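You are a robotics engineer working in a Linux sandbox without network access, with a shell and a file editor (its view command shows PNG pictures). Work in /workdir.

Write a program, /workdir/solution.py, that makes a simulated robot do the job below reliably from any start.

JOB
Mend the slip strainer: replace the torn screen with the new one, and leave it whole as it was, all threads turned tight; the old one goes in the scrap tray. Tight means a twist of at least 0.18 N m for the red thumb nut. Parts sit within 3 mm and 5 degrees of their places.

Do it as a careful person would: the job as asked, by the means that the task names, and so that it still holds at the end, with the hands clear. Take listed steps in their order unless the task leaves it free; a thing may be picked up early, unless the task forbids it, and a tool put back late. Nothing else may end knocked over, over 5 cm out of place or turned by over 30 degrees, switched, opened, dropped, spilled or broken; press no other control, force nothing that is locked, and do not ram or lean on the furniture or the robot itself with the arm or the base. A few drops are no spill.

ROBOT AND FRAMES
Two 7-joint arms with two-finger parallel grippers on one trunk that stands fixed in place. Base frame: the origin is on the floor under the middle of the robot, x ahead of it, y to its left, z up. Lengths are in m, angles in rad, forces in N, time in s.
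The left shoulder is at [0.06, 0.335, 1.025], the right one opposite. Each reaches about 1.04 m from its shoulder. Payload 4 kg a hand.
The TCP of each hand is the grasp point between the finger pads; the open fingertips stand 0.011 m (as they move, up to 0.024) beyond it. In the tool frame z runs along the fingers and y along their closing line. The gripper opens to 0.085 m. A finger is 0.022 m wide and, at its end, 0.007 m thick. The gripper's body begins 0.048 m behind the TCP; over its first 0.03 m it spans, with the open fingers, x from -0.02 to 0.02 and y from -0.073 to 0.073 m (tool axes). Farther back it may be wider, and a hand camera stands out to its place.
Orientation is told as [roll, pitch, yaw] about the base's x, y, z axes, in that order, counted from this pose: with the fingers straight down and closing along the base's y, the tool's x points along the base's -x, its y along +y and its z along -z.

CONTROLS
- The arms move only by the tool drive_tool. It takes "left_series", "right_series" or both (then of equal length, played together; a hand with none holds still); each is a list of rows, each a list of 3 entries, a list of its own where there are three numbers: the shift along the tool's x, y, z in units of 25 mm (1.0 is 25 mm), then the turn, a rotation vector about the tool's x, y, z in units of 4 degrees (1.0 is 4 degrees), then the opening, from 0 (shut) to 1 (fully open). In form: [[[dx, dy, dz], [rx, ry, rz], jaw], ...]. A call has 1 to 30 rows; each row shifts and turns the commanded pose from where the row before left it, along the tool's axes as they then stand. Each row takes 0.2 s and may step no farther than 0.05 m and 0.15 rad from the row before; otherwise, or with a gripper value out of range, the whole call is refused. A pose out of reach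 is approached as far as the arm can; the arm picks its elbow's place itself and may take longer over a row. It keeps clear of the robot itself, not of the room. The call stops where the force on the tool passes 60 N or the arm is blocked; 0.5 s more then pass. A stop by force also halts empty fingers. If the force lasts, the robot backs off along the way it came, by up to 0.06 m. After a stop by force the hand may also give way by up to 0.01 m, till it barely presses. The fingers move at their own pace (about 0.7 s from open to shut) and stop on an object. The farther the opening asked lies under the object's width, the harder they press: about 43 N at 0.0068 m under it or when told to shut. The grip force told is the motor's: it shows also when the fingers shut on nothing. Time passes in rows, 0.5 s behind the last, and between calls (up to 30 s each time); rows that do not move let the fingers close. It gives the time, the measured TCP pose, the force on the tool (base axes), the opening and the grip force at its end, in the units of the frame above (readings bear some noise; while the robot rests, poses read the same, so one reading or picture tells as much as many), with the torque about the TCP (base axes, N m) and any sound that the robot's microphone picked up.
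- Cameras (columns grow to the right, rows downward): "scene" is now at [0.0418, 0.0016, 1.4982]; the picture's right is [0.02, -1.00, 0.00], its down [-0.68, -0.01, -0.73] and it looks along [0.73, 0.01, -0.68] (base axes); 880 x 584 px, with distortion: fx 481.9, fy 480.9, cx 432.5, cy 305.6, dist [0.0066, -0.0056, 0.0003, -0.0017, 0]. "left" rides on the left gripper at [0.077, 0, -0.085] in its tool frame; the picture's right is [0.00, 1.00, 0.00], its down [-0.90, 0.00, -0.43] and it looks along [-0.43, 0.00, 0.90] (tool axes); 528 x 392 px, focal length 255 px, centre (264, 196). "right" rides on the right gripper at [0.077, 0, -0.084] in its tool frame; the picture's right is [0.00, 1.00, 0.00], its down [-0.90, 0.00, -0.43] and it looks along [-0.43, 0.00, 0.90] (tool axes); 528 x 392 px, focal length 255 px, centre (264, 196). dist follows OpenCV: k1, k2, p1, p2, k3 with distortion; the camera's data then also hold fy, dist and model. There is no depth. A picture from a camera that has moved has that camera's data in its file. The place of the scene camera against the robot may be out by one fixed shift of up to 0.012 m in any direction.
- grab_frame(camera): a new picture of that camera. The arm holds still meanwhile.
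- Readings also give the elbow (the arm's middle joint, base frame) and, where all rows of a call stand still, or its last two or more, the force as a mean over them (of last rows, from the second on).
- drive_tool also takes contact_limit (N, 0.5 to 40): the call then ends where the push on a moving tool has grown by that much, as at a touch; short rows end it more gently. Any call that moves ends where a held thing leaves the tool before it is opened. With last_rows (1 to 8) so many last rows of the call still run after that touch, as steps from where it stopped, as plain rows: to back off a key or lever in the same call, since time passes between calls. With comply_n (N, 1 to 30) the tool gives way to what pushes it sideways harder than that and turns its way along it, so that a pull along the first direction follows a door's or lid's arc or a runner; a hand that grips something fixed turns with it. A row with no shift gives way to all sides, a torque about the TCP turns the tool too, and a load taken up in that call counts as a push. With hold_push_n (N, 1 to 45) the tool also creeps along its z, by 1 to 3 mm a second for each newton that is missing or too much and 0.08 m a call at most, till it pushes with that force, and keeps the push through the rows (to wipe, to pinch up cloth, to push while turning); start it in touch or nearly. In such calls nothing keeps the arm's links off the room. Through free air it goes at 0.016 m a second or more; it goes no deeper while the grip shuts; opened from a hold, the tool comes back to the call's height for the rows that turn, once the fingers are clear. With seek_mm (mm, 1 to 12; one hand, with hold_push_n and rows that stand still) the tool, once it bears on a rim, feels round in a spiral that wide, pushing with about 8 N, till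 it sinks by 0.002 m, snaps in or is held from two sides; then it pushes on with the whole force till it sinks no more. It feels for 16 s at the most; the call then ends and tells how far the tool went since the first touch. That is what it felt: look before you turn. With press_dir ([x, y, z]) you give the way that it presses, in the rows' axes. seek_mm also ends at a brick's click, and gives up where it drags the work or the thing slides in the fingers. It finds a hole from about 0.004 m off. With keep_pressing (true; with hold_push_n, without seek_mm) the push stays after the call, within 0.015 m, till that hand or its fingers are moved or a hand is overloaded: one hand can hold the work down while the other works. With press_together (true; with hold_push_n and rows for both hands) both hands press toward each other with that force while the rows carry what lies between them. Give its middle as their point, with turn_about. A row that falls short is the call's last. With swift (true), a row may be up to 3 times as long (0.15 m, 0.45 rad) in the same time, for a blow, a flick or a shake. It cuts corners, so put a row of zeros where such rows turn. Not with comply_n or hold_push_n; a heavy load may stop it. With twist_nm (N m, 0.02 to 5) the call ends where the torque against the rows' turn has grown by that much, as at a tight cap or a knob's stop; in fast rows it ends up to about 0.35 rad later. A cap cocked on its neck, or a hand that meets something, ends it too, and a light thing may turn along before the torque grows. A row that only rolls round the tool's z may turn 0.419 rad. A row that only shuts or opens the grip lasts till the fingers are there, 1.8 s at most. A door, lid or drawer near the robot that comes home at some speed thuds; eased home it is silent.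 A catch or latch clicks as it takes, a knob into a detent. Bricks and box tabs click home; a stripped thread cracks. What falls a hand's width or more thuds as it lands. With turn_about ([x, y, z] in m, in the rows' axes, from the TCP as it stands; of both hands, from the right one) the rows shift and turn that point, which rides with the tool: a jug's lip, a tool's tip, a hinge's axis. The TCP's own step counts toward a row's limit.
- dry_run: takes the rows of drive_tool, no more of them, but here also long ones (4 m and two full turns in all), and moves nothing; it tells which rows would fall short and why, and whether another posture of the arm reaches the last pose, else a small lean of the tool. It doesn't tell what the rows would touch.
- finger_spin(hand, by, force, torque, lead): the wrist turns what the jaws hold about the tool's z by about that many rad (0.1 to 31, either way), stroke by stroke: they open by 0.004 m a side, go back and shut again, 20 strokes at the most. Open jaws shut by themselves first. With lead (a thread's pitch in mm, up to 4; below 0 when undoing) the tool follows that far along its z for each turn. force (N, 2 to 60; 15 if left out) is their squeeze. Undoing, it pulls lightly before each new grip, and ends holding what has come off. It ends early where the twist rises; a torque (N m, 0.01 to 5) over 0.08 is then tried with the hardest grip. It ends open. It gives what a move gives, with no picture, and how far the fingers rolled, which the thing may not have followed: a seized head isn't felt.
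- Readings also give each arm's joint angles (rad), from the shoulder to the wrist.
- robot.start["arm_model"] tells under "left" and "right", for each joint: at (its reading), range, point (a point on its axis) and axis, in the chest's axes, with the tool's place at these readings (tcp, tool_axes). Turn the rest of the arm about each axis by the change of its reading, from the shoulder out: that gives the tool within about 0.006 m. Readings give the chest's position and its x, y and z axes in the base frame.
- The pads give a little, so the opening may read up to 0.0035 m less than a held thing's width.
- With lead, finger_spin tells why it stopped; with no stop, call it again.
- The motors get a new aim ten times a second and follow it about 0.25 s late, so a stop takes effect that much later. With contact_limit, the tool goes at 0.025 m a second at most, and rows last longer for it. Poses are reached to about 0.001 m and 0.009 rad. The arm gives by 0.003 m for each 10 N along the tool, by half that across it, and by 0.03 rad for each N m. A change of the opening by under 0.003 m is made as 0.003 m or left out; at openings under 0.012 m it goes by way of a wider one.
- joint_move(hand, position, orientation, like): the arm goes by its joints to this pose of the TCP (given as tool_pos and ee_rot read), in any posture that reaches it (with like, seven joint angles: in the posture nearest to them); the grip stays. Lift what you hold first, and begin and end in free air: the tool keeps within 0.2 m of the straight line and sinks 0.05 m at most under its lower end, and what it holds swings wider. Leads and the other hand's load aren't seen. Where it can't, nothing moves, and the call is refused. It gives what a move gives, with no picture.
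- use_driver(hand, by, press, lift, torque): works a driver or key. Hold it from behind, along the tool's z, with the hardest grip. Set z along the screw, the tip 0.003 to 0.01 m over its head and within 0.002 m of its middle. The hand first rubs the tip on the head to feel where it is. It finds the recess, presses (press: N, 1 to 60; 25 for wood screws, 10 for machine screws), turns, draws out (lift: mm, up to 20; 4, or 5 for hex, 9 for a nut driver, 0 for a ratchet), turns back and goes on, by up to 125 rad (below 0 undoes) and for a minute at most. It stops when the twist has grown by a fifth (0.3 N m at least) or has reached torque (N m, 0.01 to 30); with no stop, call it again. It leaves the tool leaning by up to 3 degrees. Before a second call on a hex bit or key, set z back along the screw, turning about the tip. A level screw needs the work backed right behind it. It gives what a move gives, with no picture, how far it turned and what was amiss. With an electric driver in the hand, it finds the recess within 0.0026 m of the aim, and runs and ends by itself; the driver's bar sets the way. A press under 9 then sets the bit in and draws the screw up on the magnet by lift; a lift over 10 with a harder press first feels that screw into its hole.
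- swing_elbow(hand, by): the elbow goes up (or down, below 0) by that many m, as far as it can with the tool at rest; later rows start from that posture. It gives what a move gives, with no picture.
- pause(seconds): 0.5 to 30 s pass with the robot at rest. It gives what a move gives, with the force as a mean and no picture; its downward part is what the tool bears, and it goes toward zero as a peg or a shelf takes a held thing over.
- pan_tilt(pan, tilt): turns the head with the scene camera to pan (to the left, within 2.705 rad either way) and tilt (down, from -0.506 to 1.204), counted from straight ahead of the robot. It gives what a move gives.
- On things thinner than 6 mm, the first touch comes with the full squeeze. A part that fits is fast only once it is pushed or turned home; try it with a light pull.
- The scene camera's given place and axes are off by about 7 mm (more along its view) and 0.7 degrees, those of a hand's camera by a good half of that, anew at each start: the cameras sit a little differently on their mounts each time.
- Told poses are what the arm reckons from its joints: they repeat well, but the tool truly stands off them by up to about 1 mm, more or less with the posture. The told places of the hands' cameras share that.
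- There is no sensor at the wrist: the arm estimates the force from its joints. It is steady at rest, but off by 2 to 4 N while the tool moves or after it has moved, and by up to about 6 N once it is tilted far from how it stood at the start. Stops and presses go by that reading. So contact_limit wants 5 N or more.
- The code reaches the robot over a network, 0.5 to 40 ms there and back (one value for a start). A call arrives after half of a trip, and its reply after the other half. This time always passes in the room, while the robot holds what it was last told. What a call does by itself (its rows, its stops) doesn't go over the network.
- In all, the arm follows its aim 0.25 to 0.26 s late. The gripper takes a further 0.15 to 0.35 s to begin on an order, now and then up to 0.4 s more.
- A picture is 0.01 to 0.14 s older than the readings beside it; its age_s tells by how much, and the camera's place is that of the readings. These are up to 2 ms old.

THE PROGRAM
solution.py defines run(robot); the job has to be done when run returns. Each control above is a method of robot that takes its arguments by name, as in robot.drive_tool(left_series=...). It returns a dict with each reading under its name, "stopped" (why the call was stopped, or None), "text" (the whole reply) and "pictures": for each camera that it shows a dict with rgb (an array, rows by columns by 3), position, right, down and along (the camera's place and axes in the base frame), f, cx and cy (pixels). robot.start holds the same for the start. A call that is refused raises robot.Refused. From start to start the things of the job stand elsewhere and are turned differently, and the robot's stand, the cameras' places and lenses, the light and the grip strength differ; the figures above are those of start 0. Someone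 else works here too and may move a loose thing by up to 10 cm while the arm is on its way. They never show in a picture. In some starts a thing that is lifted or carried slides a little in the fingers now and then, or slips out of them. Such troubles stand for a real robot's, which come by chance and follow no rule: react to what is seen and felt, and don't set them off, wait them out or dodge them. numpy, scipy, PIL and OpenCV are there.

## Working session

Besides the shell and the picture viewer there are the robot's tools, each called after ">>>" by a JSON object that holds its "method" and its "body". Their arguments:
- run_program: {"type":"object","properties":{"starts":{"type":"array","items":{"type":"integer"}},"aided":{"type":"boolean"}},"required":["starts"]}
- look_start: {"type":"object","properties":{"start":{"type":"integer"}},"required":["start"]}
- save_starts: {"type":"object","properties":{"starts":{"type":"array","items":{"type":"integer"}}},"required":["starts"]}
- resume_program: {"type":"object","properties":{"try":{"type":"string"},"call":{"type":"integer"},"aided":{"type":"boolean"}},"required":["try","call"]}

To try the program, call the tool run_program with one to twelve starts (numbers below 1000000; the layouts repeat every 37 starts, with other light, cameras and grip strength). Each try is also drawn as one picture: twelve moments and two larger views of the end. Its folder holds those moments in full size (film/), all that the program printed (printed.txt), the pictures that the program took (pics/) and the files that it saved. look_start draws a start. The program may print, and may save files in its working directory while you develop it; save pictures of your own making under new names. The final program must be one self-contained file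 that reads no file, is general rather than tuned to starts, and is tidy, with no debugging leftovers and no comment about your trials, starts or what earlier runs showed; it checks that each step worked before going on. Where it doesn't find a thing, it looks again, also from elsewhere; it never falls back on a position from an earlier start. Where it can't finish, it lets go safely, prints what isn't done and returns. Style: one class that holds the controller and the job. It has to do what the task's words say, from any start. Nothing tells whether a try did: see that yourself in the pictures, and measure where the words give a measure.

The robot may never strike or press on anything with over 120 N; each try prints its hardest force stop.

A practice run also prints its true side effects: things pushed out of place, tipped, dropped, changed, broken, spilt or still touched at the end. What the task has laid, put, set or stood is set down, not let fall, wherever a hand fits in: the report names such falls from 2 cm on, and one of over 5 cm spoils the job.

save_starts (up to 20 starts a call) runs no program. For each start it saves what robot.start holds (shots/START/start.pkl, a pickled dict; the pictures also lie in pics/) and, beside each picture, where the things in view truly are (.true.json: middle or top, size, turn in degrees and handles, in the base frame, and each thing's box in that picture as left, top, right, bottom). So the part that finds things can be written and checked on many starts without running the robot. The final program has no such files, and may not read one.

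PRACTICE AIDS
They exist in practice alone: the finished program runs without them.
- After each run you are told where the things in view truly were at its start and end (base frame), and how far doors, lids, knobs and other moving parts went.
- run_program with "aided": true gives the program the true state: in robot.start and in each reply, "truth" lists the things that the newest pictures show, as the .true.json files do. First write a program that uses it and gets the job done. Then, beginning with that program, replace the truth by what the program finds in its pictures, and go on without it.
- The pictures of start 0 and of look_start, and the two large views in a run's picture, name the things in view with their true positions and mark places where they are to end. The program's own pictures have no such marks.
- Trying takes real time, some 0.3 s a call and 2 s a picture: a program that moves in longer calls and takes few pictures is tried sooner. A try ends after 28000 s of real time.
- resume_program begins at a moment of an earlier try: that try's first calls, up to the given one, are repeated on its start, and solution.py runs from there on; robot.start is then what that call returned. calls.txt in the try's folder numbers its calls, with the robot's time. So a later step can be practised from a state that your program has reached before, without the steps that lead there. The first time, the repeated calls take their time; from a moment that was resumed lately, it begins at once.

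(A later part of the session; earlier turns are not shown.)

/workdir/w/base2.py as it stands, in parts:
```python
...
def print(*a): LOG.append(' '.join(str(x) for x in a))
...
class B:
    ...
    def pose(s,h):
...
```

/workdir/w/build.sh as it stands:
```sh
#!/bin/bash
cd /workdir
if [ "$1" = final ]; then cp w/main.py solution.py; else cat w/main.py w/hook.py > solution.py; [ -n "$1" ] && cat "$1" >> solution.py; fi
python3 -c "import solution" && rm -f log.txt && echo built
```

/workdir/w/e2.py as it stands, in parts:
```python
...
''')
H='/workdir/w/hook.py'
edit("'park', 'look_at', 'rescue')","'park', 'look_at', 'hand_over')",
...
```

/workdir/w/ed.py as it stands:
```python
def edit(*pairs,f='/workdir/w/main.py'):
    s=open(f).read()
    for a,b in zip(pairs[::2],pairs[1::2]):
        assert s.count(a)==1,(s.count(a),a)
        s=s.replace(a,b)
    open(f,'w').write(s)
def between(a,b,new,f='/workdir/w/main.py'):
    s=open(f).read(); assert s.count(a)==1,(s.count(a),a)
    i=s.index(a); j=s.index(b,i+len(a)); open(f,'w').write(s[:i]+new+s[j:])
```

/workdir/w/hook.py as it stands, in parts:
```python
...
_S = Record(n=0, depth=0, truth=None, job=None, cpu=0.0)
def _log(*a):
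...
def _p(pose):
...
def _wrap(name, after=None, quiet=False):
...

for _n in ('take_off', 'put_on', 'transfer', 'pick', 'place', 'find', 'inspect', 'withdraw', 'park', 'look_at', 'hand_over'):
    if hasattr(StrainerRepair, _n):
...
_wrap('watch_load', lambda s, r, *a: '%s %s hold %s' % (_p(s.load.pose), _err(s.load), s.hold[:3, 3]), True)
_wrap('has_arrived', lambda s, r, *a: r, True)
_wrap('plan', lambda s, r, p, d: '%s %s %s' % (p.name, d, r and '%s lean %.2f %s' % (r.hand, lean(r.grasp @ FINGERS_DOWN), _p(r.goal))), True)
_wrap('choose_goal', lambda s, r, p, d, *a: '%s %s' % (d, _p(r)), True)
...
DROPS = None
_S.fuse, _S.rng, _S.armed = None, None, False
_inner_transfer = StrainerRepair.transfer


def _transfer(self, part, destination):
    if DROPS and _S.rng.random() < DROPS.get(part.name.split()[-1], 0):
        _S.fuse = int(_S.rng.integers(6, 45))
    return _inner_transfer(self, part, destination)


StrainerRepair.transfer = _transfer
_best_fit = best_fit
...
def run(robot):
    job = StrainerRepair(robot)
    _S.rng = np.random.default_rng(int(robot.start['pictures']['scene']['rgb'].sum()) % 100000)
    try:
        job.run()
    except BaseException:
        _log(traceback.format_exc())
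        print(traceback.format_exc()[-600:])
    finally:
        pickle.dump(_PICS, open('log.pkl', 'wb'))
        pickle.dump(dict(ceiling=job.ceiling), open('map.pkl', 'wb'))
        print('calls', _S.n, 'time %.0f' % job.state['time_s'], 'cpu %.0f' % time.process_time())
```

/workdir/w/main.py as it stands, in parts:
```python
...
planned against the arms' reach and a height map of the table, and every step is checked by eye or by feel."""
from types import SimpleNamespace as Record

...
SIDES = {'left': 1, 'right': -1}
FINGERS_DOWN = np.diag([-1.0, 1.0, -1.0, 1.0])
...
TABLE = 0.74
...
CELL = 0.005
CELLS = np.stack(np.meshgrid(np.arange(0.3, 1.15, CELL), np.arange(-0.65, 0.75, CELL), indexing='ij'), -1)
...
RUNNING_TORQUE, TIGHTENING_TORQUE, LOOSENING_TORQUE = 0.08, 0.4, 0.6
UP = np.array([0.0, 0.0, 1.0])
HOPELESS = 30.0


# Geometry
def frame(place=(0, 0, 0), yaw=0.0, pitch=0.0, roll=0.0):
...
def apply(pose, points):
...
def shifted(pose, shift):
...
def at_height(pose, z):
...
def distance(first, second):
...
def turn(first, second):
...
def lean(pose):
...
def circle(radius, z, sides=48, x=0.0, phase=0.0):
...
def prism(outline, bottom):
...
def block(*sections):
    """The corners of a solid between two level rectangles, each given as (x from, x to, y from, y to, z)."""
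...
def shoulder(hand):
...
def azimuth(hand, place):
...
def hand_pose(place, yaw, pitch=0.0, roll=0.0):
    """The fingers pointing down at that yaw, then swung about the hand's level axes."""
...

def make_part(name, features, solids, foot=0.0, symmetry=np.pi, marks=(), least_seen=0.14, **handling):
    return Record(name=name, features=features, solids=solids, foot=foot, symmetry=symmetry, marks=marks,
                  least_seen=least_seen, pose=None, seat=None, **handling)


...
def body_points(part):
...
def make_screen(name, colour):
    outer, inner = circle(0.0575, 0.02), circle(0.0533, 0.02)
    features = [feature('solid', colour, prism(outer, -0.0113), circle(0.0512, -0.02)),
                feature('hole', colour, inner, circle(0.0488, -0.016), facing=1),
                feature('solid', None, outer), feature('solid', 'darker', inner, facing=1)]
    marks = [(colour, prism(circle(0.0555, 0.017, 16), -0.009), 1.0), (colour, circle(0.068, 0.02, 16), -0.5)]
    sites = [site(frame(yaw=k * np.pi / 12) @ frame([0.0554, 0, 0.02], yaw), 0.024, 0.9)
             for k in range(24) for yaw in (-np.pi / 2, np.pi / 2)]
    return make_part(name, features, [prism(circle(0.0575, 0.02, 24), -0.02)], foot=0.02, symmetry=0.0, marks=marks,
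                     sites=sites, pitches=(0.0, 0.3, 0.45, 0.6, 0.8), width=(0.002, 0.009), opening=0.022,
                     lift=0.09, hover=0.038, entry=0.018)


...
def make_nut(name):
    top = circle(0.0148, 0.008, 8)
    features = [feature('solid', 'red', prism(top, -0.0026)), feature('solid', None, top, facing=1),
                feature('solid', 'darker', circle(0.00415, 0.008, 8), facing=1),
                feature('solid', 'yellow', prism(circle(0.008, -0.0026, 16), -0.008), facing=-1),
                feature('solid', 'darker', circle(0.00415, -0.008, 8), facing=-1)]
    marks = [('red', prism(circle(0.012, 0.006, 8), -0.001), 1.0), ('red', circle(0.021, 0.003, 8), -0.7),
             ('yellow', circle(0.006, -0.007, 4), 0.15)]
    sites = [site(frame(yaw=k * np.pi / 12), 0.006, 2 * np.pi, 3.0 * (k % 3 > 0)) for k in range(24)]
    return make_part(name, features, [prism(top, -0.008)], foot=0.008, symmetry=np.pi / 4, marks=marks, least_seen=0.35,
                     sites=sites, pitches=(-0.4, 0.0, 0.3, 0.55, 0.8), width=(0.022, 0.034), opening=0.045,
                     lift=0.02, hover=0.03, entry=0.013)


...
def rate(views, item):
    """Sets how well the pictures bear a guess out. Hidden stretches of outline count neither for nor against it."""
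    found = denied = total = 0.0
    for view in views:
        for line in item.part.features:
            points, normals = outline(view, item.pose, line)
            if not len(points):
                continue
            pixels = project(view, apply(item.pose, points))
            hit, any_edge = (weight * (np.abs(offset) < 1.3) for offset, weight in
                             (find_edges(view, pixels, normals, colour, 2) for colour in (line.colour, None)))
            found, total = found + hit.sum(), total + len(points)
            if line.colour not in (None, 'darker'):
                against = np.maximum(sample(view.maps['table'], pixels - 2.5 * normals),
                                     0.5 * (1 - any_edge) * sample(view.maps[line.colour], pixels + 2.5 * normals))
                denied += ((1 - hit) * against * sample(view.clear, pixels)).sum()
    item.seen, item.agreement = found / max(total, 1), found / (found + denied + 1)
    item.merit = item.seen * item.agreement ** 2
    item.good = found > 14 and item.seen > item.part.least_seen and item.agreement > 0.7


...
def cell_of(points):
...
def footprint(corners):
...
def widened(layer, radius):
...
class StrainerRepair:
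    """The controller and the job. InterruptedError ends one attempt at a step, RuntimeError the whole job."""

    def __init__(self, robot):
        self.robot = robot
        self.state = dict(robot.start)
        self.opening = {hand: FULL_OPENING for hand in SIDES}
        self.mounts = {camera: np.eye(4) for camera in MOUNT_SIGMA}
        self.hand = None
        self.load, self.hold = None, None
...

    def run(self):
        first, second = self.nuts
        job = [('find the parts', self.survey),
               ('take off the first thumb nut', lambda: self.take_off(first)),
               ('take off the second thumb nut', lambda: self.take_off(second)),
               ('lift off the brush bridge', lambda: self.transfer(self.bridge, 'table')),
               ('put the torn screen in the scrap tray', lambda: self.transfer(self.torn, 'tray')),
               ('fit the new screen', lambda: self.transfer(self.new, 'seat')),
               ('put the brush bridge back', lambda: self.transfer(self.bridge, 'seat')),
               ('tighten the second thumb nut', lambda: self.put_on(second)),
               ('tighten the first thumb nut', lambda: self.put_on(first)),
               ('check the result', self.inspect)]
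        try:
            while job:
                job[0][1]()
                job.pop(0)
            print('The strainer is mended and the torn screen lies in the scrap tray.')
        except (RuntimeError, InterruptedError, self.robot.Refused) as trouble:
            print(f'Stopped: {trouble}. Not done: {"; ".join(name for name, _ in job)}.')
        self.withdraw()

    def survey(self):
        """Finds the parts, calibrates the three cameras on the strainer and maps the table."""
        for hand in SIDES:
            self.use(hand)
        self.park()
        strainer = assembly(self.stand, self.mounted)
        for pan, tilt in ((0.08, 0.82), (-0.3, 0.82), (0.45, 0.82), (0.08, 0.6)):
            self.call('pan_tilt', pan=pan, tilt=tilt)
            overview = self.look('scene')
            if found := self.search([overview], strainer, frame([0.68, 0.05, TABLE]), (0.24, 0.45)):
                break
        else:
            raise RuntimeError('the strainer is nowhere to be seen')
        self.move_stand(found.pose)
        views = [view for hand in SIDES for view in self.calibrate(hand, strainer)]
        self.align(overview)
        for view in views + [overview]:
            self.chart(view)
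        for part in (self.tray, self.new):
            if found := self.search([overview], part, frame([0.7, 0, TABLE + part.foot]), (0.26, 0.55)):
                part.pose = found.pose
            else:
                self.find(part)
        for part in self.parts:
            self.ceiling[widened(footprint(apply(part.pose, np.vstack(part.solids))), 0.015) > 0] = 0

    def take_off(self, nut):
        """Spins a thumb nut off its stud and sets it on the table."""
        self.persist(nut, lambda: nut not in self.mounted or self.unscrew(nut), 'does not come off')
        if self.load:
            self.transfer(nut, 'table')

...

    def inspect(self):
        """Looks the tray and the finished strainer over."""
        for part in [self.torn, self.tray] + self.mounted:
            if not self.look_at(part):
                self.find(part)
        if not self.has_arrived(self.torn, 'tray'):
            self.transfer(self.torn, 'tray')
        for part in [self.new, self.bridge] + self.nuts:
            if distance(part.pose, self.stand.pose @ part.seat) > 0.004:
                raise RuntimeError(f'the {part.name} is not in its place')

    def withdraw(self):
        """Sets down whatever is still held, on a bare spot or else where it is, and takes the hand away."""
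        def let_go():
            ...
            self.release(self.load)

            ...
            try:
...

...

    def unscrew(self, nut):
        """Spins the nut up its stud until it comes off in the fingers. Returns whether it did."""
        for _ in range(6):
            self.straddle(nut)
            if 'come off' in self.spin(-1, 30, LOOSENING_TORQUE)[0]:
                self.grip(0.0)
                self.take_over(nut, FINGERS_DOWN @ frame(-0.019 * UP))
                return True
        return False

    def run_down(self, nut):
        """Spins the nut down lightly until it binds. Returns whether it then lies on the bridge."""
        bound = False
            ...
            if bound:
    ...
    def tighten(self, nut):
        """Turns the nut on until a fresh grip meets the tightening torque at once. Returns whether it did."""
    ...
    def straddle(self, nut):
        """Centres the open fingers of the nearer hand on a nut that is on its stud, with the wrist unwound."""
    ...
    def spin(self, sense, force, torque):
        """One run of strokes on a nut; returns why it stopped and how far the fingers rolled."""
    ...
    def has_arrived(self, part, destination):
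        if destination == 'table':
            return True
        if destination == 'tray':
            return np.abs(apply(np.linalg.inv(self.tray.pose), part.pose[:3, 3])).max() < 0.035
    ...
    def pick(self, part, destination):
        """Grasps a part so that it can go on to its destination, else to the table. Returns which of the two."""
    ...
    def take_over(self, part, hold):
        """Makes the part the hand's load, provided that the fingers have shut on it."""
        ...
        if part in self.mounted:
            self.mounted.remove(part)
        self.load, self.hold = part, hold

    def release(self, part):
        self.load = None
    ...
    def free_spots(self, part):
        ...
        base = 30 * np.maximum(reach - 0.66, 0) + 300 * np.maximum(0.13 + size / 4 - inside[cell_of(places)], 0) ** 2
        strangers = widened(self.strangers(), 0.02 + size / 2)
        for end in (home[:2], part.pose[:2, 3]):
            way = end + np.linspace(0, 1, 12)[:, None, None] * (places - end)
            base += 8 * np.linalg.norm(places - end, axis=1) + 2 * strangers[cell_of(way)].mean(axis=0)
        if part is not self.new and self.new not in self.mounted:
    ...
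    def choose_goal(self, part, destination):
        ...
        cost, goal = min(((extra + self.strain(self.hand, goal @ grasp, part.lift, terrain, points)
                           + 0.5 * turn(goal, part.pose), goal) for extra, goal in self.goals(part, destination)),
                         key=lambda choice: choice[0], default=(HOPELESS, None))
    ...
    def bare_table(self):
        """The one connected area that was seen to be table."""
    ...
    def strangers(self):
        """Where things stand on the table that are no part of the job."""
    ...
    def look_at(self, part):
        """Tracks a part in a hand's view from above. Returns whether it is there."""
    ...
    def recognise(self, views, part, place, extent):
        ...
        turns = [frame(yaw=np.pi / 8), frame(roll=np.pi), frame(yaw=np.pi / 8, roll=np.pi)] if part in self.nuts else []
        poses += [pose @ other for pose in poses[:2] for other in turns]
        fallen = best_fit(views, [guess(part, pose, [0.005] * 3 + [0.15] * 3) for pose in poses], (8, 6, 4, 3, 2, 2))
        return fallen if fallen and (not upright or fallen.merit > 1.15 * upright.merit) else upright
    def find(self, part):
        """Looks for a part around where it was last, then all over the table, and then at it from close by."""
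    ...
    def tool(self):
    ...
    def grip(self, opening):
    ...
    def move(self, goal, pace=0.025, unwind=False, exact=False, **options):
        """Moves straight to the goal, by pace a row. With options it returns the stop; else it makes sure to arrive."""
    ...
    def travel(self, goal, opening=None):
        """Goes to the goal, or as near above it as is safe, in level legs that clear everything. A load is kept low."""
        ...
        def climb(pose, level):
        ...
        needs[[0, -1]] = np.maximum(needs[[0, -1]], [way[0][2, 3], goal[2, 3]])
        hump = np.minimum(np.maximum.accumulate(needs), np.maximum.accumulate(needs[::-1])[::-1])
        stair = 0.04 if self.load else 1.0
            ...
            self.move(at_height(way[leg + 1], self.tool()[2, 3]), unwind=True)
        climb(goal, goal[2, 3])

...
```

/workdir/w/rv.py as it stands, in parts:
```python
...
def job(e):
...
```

```bash
cd /workdir/w && cat > e3.py <<'E'
from ed import *
edit('''def make_part(name, features, solids, foot=0.0, symmetry=np.pi, marks=(), least_seen=0.14, **handling):
    return Record(name=name, features=features, solids=solids, foot=foot, symmetry=symmetry, marks=marks,
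                  least_seen=least_seen, pose=None, seat=None, **handling)
''','''def make_part(name, features, solids, foot=0.0, symmetry=np.pi, marks=(), least=(0.14, 0.7), **handling):
    """A part; a fit counts only with at least that share of its outlines seen and that agreement."""
    return Record(name=name, features=features, solids=solids, foot=foot, symmetry=symmetry, marks=marks,
                  least=least, pose=None, seat=None, **handling)
''',
'''marks=marks, least_seen=0.35,
                     sites=sites, pitches=(-0.4, 0.0, 0.3, 0.55, 0.8), width=(0.022, 0.034), opening=0.045,
                     lift=0.02, hover=0.03, entry=0.013)''','''marks=marks,
                     least=(0.33, 0.89), sites=sites, pitches=(-0.4, 0.0, 0.3, 0.55, 0.8), width=(0.022, 0.034),
                     opening=0.045, lift=0.02, hover=0.03, entry=0.013, tight=False)''',
'item.seen > item.part.least_seen and item.agreement > 0.7','item.seen > item.part.least[0] and item.agreement > item.part.least[1]',
'''    return make_part(name, features, [prism(circle(0.0575, 0.02, 24), -0.02)], foot=0.02, symmetry=0.0, marks=marks,
                     sites=sites, pitches=(0.0, 0.3, 0.45, 0.6, 0.8), width=(0.002, 0.009), opening=0.022,
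                     lift=0.09, hover=0.038, entry=0.018)
''','''    wall = block((0.053, 0.056, -0.015, 0.015, 0.02), (0.053, 0.056, -0.015, 0.015, -0.011))
    solids = [prism(circle(0.0512, -0.016, 16), -0.02)] + [apply(frame(yaw=k * np.pi / 6), wall) for k in range(12)]
    return make_part(name, features, solids, foot=0.02, symmetry=0.0, marks=marks, sites=sites,
                     pitches=(0.0, 0.3, 0.45, 0.6, 0.8), width=(0.002, 0.009), opening=0.022, lift=0.09, hover=0.038,
                     entry=0.018)
''',
'''HOPELESS = 30.0
''','''HOPELESS = 30.0
MOST_STEPS = 36
''',
'''"""The controller and the job. InterruptedError ends one attempt at a step, RuntimeError the whole job."""''',
'''"""The controller and the job. InterruptedError ends one step, RuntimeError the whole job."""''')
between('    def run(self):','    def survey(','''    def run(self):
        try:
            self.survey()
            for _ in range(2):
                self.work()
                self.inspect()
                if not self.undone():
                    print('The strainer is mended and the torn screen lies in the scrap tray.')
                    break
            else:
                raise RuntimeError('the parts do not stay in their places')
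        except (RuntimeError, InterruptedError, self.robot.Refused) as trouble:
            print(f'Stopped: {trouble}. Not done: {"; ".join(self.undone() or ["the final check"])}.')
        self.withdraw()

    def undone(self):
        """The parts of the job that are still open, in words."""
        scrapped = self.torn not in self.mounted and self.has_arrived(self.torn, 'tray')
        fitted = self.new in self.mounted
        checks = [('torn screen into the scrap tray', scrapped), ('new screen into the strainer', fitted),
                  ('brush bridge back on', fitted and self.bridge in self.mounted)]
        return [task for task, done in checks + [(f'{nut.name} tight', nut.tight) for nut in self.nuts] if not done]

    def work(self):
        """Takes step after step until none is left. After a mishap the part is first looked for anew."""
        lost = None
        for _ in range(MOST_STEPS):
            try:
                if lost:
                    self.find(lost)
                step, lost = self.next_step(), None
                if step is None:
                    return
                self.advance(*step)
            except InterruptedError as trouble:
                print(f'Trying again: {trouble}.')
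                lost = lost or (None if self.load else step[0])
        raise RuntimeError('too many steps have failed')

    def next_step(self):
        """The part that is due as things stand, and whether it goes to its 'seat', the 'tray' or the 'table'.
        The strainer is opened, topmost part first, while the torn screen or a fallen nut is in it."""
        if self.load:
            return self.load, 'table'
        fallen_in = any(np.linalg.norm((nut.pose - self.stand.pose)[:2, 3]) < 0.05 for nut in self.nuts)
        covers = [part for part in self.nuts + [self.bridge] if not self.has_arrived(part, 'table')]
        if covers and (fallen_in or self.torn in self.mounted):
            return max(covers, key=lambda part: part.pose[2, 3]), 'table'
        if not self.has_arrived(self.torn, 'tray'):
            return self.torn, 'tray'
        for part in [self.new, self.bridge] + self.nuts[::-1]:
            if part not in self.mounted or (part in self.nuts and not part.tight):
                return part, 'seat'
        return None

    def advance(self, part, destination):
        """Takes one step with a part toward its destination. A nut that binds on its way down comes off again."""
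        if part in self.nuts and part in self.mounted:
            if destination == 'seat' and self.run_down(part):
                part.tight = self.tighten(part)
                return
            self.unscrew(part)
            destination = 'table'
        elif part is not self.load:
            destination = self.pick(part, destination)
        if self.place(part, destination) == 'seat' and self.has_arrived(part, 'seat'):
            self.mounted.append(part)

''')
between('    def take_off(','    def withdraw(','''    def inspect(self):
        """Looks the tray and the finished strainer over."""
        for part in [self.torn, self.tray] + self.mounted:
            if not self.look_at(part):
                self.find(part)
        for part in self.mounted:
            if distance(part.pose, self.stand.pose @ part.seat) > 0.004:
                raise RuntimeError(f'the {part.name} is not in its place')

''')
between('    def unscrew(','    def run_down(','''    def unscrew(self, nut):
        """Spins the nut up its stud until it comes off in the fingers."""
        nut.tight = False
        for _ in range(6):
            self.straddle(nut)
            if 'come off' in self.spin(-1, 30, LOOSENING_TORQUE)[0]:
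                self.grip(0.0)
                self.take_over(nut, FINGERS_DOWN @ frame(-0.019 * UP))
                return
        raise InterruptedError(f'the {nut.name} does not come off')

''')
edit('''        if destination == 'table':
            return True
        if destination == 'tray':''','''        if destination == 'table':
            return abs(part.pose[2, 3] - TABLE - part.foot) < 0.003 and lean(part.pose) < 0.1
        if destination == 'tray':''',
'''        self.load, self.hold = part, hold
''','''        self.load, self.hold, self.tried = part, hold, []
''',
'''            self.mounted.remove(part)

    def view_of''','''            self.mounted.remove(part)
            part.tight = False

    def view_of''',
'''        strangers = widened(self.strangers(), 0.02 + size / 2)
''','''        pitfalls = widened(self.strangers(), 0.02 + size / 2) | footprint(apply(self.stand.pose, circle(0.06, 0)))
''','2 * strangers[cell_of(way)].mean(axis=0)','4 * pitfalls[cell_of(way)].mean(axis=0)',
'+ 0.5 * turn(goal, part.pose)','+ 1.2 * turn(goal, part.pose)',
'''        poses += [pose @ other for pose in poses[:2] for other in turns]
''','''        if part.pose is not None and np.linalg.norm(part.pose[:3, 3] - place) < 0.01:
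            poses.insert(0, part.pose)
        poses += [pose @ other for pose in poses[:3] for other in turns]
''')
between('        hump = np.minimum(','        climb(goal, goal[2, 3])','''        crest, cuts = np.flatnonzero(needs > needs.max() - 0.06), [0, len(way) - 1]
        if self.load:
            for k, end in ((max(crest[0] - 1, 0), way[0]), (min(crest[-1] + 1, cuts[1]), goal)):
                cuts += [k] if np.linalg.norm((way[k] - end)[:2, 3]) > 0.05 else []
        for first, last in pairwise(sorted(cuts)):
            climb(self.tool(), needs[first:last + 1].max())
            self.opening[self.hand] = opening or self.opening[self.hand]
            self.move(at_height(way[last], self.tool()[2, 3]), unwind=True)
''')
edit('from types import','from itertools import pairwise\nfrom types import')
H='/workdir/w/hook.py'
edit("for _n in ('take_off', 'put_on', 'transfer', ","for _n in ('advance', ",
'''_inner_transfer = StrainerRepair.transfer


def _transfer(self, part, destination):
    if DROPS and _S.rng.random() < DROPS.get(part.name.split()[-1], 0):
        _S.fuse = int(_S.rng.integers(6, 45))
    return _inner_transfer(self, part, destination)


StrainerRepair.transfer = _transfer''','''_inner_place, _DROPPED = StrainerRepair.place, set()


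def _place(self, part, destination):
    key = part.name, self.new in self.mounted
    if DROPS and key not in _DROPPED and _S.rng.random() < DROPS.get(part.name.split()[-1], 0):
        _S.fuse = int(_S.rng.integers(6, 40))
    _DROPPED.add(key)
    try:
        return _inner_place(self, part, destination)
    finally:
        _S.fuse = None


StrainerRepair.place = _place''',
"_wrap('has_arrived', lambda s, r, *a: r, True)\n","",
"        job.run()\n","        (globals().get('experiment') or StrainerRepair.run)(job)\n",f=H)
E
python3 e3.py; python3 --version; cat > exp2.py <<'E'


def toss(j, part, spot, height, tilt):
    """dev: pick the part, hold it tilted over the spot and let it fall"""
    j.pick(part, 'table')
    j.move(shifted(j.tool(), 0.03 * UP), pace=0.01)
    place = np.array([*spot, TABLE + 0.3])
    wind = _S.rng.choice([-1.3, 1.3])
    goal = hand_pose(place, azimuth(j.hand, place) + np.pi + wind, tilt[0], tilt[1])
    j.travel(goal)
    low = apply(j.tool() @ j.hold, body_points(part))[:, 2].min()
    j.travel(shifted(j.tool(), (TABLE + height - low) * UP))
    part.pose = j.tool() @ j.hold
    _log('TOSS', part.name, _p(part.pose))
    j.load = None
    j.grip(0.07)


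def tidy(j, part):
    for _ in range(5):
        try:
            if j.load is None:
                j.find(part)
                if j.has_arrived(part, 'table'):
                    return
            j.advance(part, 'table')
            if j.has_arrived(part, 'table'):
                return
        except InterruptedError as e:
            print('again', e)
    raise RuntimeError('not tidied')


def open_spot(j, part):
    free = j.bare_table().astype(np.uint8)
    for o in j.parts:
        if o is not part:
            free[footprint(apply(o.pose, np.vstack(o.solids))) > 0] = 0
    room = cv2.distanceTransform(free, cv2.DIST_L2, 5) * CELL
    inside = cv2.distanceTransform(footprint(CELLS[j.bare_table()]), cv2.DIST_L2, 5) * CELL
    ok = np.min([np.linalg.norm(CELLS - shoulder(h)[:2], axis=2) for h in SIDES], axis=0) < 0.68
    score = (room + 0.3 * np.minimum(inside, 0.2)) * ok
    return CELLS.reshape(-1, 2)[score.argmax()]


def experiment(j):
    j.survey()
    j.advance(j.nuts[0], 'table')
    nut = j.nuts[0]
    for k in range(7):
        toss(j, nut, open_spot(j, nut), _S.rng.uniform(0.05, 0.09), (_S.rng.uniform(0.7, 1.1), 0))
        tidy(j, nut)
    j.withdraw()
E
cd .. && w/build.sh w/exp2.py && python3 w/t13.py '009_*' | head -4
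```

```text
Python 3.13.15
built
start1001 l0.6+1.9/0.00/6cm l0.6+0.0/0.00/17cm l0.4+0.1/0.00/19cm r0.9+1.1/0.30/28cm l0.9+0.9/0.30/18cm l0.1+0.4/0.00/19cm l0.1+0.3/0.00/17cm l2.4+0.8/0.00/6cm 3s
start1003 l0.6+0.8/0.00/12cm r0.6+0.1/0.00/14cm l0.1+0.9/0.00/24cm r0.0+0.6/0.00/26cm l0.0+0.0/0.00/24cm l0.9+0.1/0.00/24cm r0.3+0.5/0.00/14cm l0.8+1.1/0.00/12cm 2s
start1004 l0.6+0.2/0.00/30cm r0.6+0.1/0.00/27cm l0.2+1.8/0.00/17cm r0.0+0.5/0.00/26cm l0.9+0.9/0.30/25cm l1.8+0.2/0.00/17cm r0.0+0.4/0.00/27cm l1.8+0.3/0.00/30cm 3s
start1005 l0.6+1.9/0.00/9cm r0.6+0.1/0.00/10cm r0.4+0.1/0.00/18cm r0.0+0.6/0.00/32cm l0.9+0.9/0.30/16cm r0.1+0.4/0.00/18cm r0.1+0.4/0.00/10cm l2.3+0.6/0.00/9cm 3s
```

>>> {"method": "run_program", "body": {"starts": [1009,1007], "aided": true}}

```text
start 1009: the program ran to its end; ended at 445 s after 134 calls; force stops 0; side effects: none; picture: runs/012_start1009/film.png
truly, at the start (base frame, m): strainer stand middle [0.588, 0.079, 0.811], turned -77.0 degrees; new screen middle [0.756, 0.213, 0.76], turned 90.0 degrees; brush bridge middle [0.588, 0.079, 0.853], turned -77.0 degrees; red thumb nut middle [0.569, 0.162, 0.876], turned -77.0 degrees; red thumb nut middle [0.607, -0.003, 0.876], turned -77.0 degrees; torn screen middle [0.588, 0.079, 0.827], turned -77.0 degrees; mend scrap top [0.65, -0.228, 0.744], turned -90.0 degrees; square rod middle [0.605, 0.324, 0.781], turned -90.0 degrees; square rod middle [0.605, 0.36, 0.781], turned -90.0 degrees; square rod middle [0.605, 0.396, 0.781], turned -90.0 degrees; rod block middle [0.605, 0.36, 0.752], turned -90.0 degrees; upturned bud vase middle [0.745, 0.36, 0.799], turned -90.0 degrees; bisque collar middle [0.745, 0.36, 0.755], turned -90.0 degrees
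truly, at the end (base frame, m): strainer stand middle [0.588, 0.079, 0.811], turned -77.0 degrees; new screen middle [0.756, 0.213, 0.76], turned 90.0 degrees; brush bridge middle [0.588, 0.079, 0.853], turned -77.0 degrees; red thumb nut middle [0.659, -0.104, 0.748], turned 98.0 degrees; red thumb nut middle [0.607, -0.003, 0.876], turned -77.0 degrees; torn screen middle [0.588, 0.079, 0.827], turned -77.0 degrees; mend scrap top [0.65, -0.229, 0.744], turned -90.0 degrees; scrap tray middle [0.65, -0.229, 0.754], turned -90.0 degrees; leaflet middle [0.937, -0.086, 0.873], turned -87.0 degrees; square rod middle [0.605, 0.396, 0.781], turned -90.0 degrees; square rod middle [0.605, 0.324, 0.781], turned -90.0 degrees; square rod middle [0.605, 0.36, 0.781], turned -90.0 degrees
^^^^^^^^^^^^^^^^^^^^^^^^^^^^^^^^^^^^^^^^^^^^^^^^^^^^^^^^^^^^^^^^^^^^^^^^^^^^
  File "solution.py", line 1577, in toss
    j.pick(part, 'table')
    ~~~~~~^^^^^^^^^^^^^^^
  File "solution.py", line 1493, in outer
    r = inner(self, *a, **k)
  File "solution.py", line 842, in pick
    if self.close_in(part, plan.grasp):
       ~~~~~~~~~~~~~^^^^^^^^^^^^^^^^^^
  File "solution.py", line 1493, in outer
    r = inner(self, *a, **k)
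  File "solution.py", line 873, in close_in
    raise InterruptedError(f'the {part.name} is not where it was')
InterruptedError: the first thumb nut is not where it was

calls 134 time 445 cpu 36

start 1007: the program ran to its end; ended at 630 s after 229 calls; force stops 0; side effects: mend nut is still touched; picture: runs/012_start1007/film.png
truly, at the start (base frame, m): strainer stand middle [0.663, 0.028, 0.811], turned -106.0 degrees; new screen middle [0.795, 0.236, 0.76], turned -170.0 degrees; brush bridge middle [0.663, 0.028, 0.853], turned -106.0 degrees; red thumb nut middle [0.686, 0.109, 0.876], turned -106.0 degrees; red thumb nut middle [0.639, -0.054, 0.876], turned -106.0 degrees; torn screen middle [0.663, 0.028, 0.827], turned -106.0 degrees; mend scrap top [0.65, -0.228, 0.744], turned -90.0 degrees; square rod middle [0.605, 0.324, 0.781], turned -90.0 degrees; square rod middle [0.605, 0.36, 0.781], turned -90.0 degrees; square rod middle [0.605, 0.396, 0.781], turned -90.0 degrees; scrap tray middle [0.65, -0.228, 0.754], turned -90.0 degrees; rod block middle [0.605, 0.36, 0.752], turned -90.0 degrees; upturned bud vase middle [0.745, 0.36, 0.799], turned -90.0 degrees; bisque collar middle [0.745, 0.36, 0.755], turned -90.0 degrees
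truly, at the end (base frame, m): strainer stand middle [0.663, 0.027, 0.811], turned -106.0 degrees; new screen middle [0.795, 0.236, 0.76], turned -170.0 degrees; brush bridge middle [0.663, 0.027, 0.853], turned -106.0 degrees; red thumb nut middle [0.686, 0.109, 0.876], turned -106.0 degrees; red thumb nut middle [0.66, -0.03, 1.15], turned -36.0 degrees; torn screen middle [0.663, 0.027, 0.827], turned -106.0 degrees; mend scrap top [0.65, -0.228, 0.744], turned -90.0 degrees; leaflet middle [0.916, -0.082, 0.873], turned -94.0 degrees
again the first thumb nut is not where it was
The hand-over failed: the right arm cannot swing there.
again the left arm cannot swing there
The hand-over failed: the right arm cannot swing there.
again the left arm cannot swing there
The hand-over failed: the right arm cannot swing there.
again the left arm cannot swing there
The hand-over failed: the right arm cannot swing there.
again the left arm cannot swing there
Traceback (most recent call last):
  File "solution.py", line 1565, in run
    (globals().get('experiment') or StrainerRepair.run)(job)
    ~~~~~~~~~~~~~~~~~~~~~~~~~~~~~~~~~~~~~~~~~~~~~~~~~~~^^^^^
  File "solution.py", line 1624, in experiment
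    tidy(j, nut)
    ~~~~^^^^^^^^
  File "solution.py", line 1603, in tidy
    raise RuntimeError('not tidied')
RuntimeError: not tidied

calls 229 time 630 cpu 51
```

```bash
cd /workdir && grep -A400 TOSS runs/012_start1009/log.txt | grep -v "drive_\|look " | cut -c1-200 | head -24; echo; grep -A400 TOSS runs/012_start1007/log.txt | grep "TOSS\|= examine\|= track first\|plan_hand\|!!" | cut -c1-170 | head -24; grep -m1 -A26 "> hand_over" runs/012_start1007/log.txt | cut -c1-330
```

```text
TOSS first thumb nut [0.6685 -0.0869 0.8815 y72 l58.5]
> find first thumb nut
  > examine first thumb nut
    = track_stand True [0.5882 0.0795 0.7400 y-77 l0.0] ERR [0.2, 0.5, -0.0] yaw 0.2 tilt 0 (0.0s)
    . fit first thumb nut n4 seen 0.21 agr 0.88 NONE
    . fit first thumb nut n17 seen 0.39 agr 0.83 NONE
  = examine first thumb nut False [0.6685 -0.0869 0.8815 y72 l58.5] ERR [61.5, -83.9, 5.5] yaw 14.3 tilt 0 (1.8s)
  > examine first thumb nut
    > park
    = track_stand True [0.5880 0.0800 0.7400 y-77 l0.0] ERR [0.0, 1.0, -0.0] yaw 0.2 tilt 0 (0.0s)
    . fit first thumb nut n4 seen 0.57 agr 0.98 
    . fit first thumb nut n17 seen 0.41 agr 0.81 NONE
  = examine first thumb nut True [0.6563 -0.1029 0.7520 y1 l0.0] ERR [-2.7, 1.1, 4.0] yaw -7.0 tilt 180 (1.9s)
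  > examine first thumb nut
    = track_stand True [0.5883 0.0795 0.7400 y-77 l0.0] ERR [0.3, 0.5, -0.0] yaw 0.1 tilt 0 (0.0s)
    . fit first thumb nut n4 seen 0.52 agr 0.99 
    . fit first thumb nut n18 seen 0.89 agr 1.00 
  = examine first thumb nut True [0.6585 -0.1028 0.7481 y8 l0.2] ERR [-0.5, 1.2, 0.1] yaw 0.0 tilt 180 (2.4s)
> pick first thumb nut table
  = plan brush bridge table right lean 0.25 [0.7100 -0.0600 0.7960 y180 l0.0] (0.4s)
  = plan first thumb nut table right lean 0.00 [0.5400 -0.0900 0.7480 y-60 l0.0] (0.7s)
  > close_in first thumb nut
    . fit first thumb nut n1 seen 0.55 agr 0.99 
    . fit first thumb nut n4 seen 0.30 agr 0.70 NONE

TOSS first thumb nut [0.6317 0.1491 0.8435 y150 l60.7]
  = examine first thumb nut True [0.6315 0.1505 0.7556 y72 l39.4] ERR [-0.5, 0.5, 4.6] yaw -0.1 tilt 40 (1.9s)
  = examine first thumb nut True [0.6316 0.1506 0.7558 y72 l41.9] ERR [-0.4, 0.6, 4.8] yaw 0.3 tilt 40 (2.2s)
      = track first thumb nut True [0.6320 0.1496 0.7558 y72 l42.0] ERR [-0.0, -0.4, 4.8] yaw 0.4 tilt 40 (0.0s)
      = track first thumb nut False [0.6320 0.1496 0.7558 y72 l42.0] ERR [-67.0, -73.4, 1.8] yaw -11.6 tilt 90 (0.0s)
      !! close_in InterruptedError the first thumb nut is not where it was
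    !! pick InterruptedError the first thumb nut is not where it was
  !! advance InterruptedError the first thumb nut is not where it was
  = examine first thumb nut False [0.6320 0.1496 0.7558 y72 l42.0] ERR [-67.0, -73.4, 1.8] yaw -11.6 tilt 90 (1.4s)
  = examine first thumb nut False [0.6320 0.1496 0.7558 y72 l42.0] ERR [-67.0, -73.4, 1.8] yaw -11.6 tilt 90 (1.2s)
  = examine first thumb nut True [0.6976 0.2233 0.7551 y-93 l92.7] ERR [-1.4, 0.3, 1.1] yaw 3.3 tilt 90 (2.2s)
  = examine first thumb nut True [0.6986 0.2229 0.7549 y-94 l91.2] ERR [-0.4, -0.1, 0.9] yaw 1.9 tilt 90 (2.1s)
    = plan_handover left lean 1.59 (1.4s)
      = track first thumb nut True [0.6990 0.2230 0.7549 y-94 l90.9] ERR [-0.0, 0.0, 0.9] yaw 1.8 tilt 90 (0.0s)
      = track first thumb nut True [0.6988 0.2232 0.7549 y-94 l90.8] ERR [-0.2, 0.2, 0.9] yaw 1.8 tilt 90 (0.0s)
      = track first thumb nut True [0.6984 0.2234 0.7549 y-95 l90.6] ERR [-0.6, 0.4, 0.9] yaw 1.1 tilt 90 (0.0s)
      !! hand_over InterruptedError the left arm cannot swing there
    !! place InterruptedError the left arm cannot swing there
  !! advance InterruptedError the left arm cannot swing there
      !! hand_over InterruptedError the left arm cannot swing there
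    !! place InterruptedError the left arm cannot swing there
  !! advance InterruptedError the left arm cannot swing there
      !! hand_over InterruptedError the left arm cannot swing there
    !! place InterruptedError the left arm cannot swing there
    > hand_over first thumb nut
      #159 drive_ l13  t 516 [0.6992 0.2246 0.9423] [-0.04  0.01 -2.47] F [1. 0. 0.] w 0.0277 j7 -0.74  
      #160 drive_ l14  t 519 [0.5756 0.0313 0.9422] [-0.01  0.    2.36] F [ 2.  1. -0.] w 0.0277 j7 0.25  
      #161 drive_ l16  t 523 [0.5675 0.0361 1.1496] [-0.01  0.    2.35] F [ 2.  1. -0.] w 0.0277 j7 0.26  
      #162 drive_ l3  t 524 [0.5623 0.0296 1.1494] [0.  0.  2.3] F [3. 0. 0.] w 0.0277 j7 0.30  
      #163 drive_ l3  t 525 [0.5618 0.0301 1.1484] [-0.   -0.    2.29] F [2. 1. 1.] w 0.0277 j7 0.31  
      #164 look left (pic 47)
      . fit first thumb nut n5 seen 0.61 agr 0.99 
      = watch_load [0.5618 0.0301 1.1292 y176 l91.2] ERR [-0.2, 0.1, -0.8] yaw -0.9 tilt 91 hold [0.0001 0.     0.0192] (0.2s)
      #165 joint_ l {'position': [0.6600292882504692, -0.01605608882649024, 1.1631365129903952], 'orientation': [-0.0013082960735079086, 0.8124685900275366, 1.5689311414171585], 'like': [-0.394, 0.419, -0.894, 1.415, 0.323, 1.459, 0.0]} t 531 [ 0.6602 -0.0167  1.1627] [-0.    0.81  1.57] F [ 1.  1. -2.] w 0.0277 j7 0.85  
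      #166 drive_ l3  t 532 [ 0.66   -0.0155  1.1639] [-0.    0.81  1.57] F [ 0.  1. -2.] w 0.0277 j7 0.85  
      #167 look left (pic 48)
      . fit first thumb nut n5 seen 0.59 agr 0.98 
      = watch_load [0.6598 -0.0307 1.1509 y135 l44.3] ERR [-0.2, -0.7, -0.1] yaw -10.3 tilt 44 hold [0.0011 0.0003 0.0199] (0.2s)
      #168 drive_ r5  t 534 [ 0.3289 -0.4689  1.1009] [-0.   0.  -1.2] F [-1.  0.  3.] w 0.0449 j7 1.68  
      #169 joint_move REFUSED it found no way there; nothing moved
      #170 drive_ r5  t 536 [ 0.3289 -0.4689  1.1009] [-0.   0.  -1.2] F [-1.  0.  3.] w 0.0449 j7 1.68  
      #171 drive_ r12  t 539 [ 0.3291 -0.469   1.2012] [-0.   0.  -1.2] F [-0.  1.  1.] w 0.0449 j7 1.76  
      #172 joint_ r {'position': [0.33, -0.47, 1.1], 'orientation': [0.0, 0.0, -1.2], 'like': [-0.475, 0.543, -1.159, 1.415, 0.494, 1.499, 0.0]} t 548 [ 0.3304 -0.4699  1.1005] [ 0.  -0.  -1.2] F [ 2. -1.  2.] w 0.0449 j7 1.28  
      #173 drive_ r3  t 549 [ 0.3294 -0.4701  1.0994] [ 0.  -0.  -1.2] F [ 2. -1.  3.] w 0.0449 j7 1.29  
      #174 joint_move REFUSED it found no way there; nothing moved
      !! hand_over InterruptedError the left arm cannot swing there
    !! place InterruptedError the left arm cannot swing there
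  !! advance InterruptedError the left arm cannot swing there
> advance first thumb nut table
  > place first thumb nut table
    #175 drive_ l6  t 550 [ 0.6597 -0.0159  1.1816] [-0.01  0.82  1.57] F [ 1.  1. -2.] w 0.0277 j7 0.87  
```

```bash
cd /workdir && python3 w/t14.py '012_start1009' 0 1 2 && grep -A12 "> close_in" runs/012_start1009/log.txt | tail -13 | cut -c1-170
```

```text
0 012_start1009 25 first  0.17 none
1 012_start1009 28 first  0.17 none
2 012_start1009 31 first  0.03 seen 0.89 agr 1.00 lean 0 | err 5.9 tilt 180 | 0.89 0.99 0.55 - -
  > close_in first thumb nut
    #124 drive_ r4  t 434 [ 0.6139 -0.1193  0.8558] [-0.    0.35 -2.78] F [-0. -1.  0.] w 0.0853 j7 -0.24  
    #125 drive_ r8  t 436 [ 0.6584 -0.103   0.8559] [-0.   -0.   -2.22] F [1. 0. 0.] w 0.0452 j7 0.38  
    #126 look right (pic 32)
    . fit first thumb nut n1 seen 0.55 agr 0.99 
    . fit first thumb nut n4 seen 0.30 agr 0.70 NONE
    = track first thumb nut True [0.6594 -0.1010 0.7480 y8 l0.0] ERR [0.4, 3.0, 0.0] yaw -0.0 tilt 180 (0.3s)
    #127 drive_ r7  t 438 [ 0.6597 -0.1011  0.7957] [-0.   -0.   -2.22] F [-2.  0.  1.] w 0.0452 j7 0.36  
    #128 look right (pic 33)
    . fit first thumb nut n1 seen 0.41 agr 0.99 
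    . fit first thumb nut n4 seen 0.41 agr 0.99 
    = track first thumb nut True [0.6606 -0.1004 0.7480 y8 l0.0] ERR [1.6, 3.6, 0.0] yaw 0.2 tilt 180 (0.4s)
    #129 drive_ r3  t 440 [ 0.6603 -0.0997  0.7948] [ 0.    0.   -2.22] F [-2.  1.  0.] w 0.0452 j7 0.36  
```

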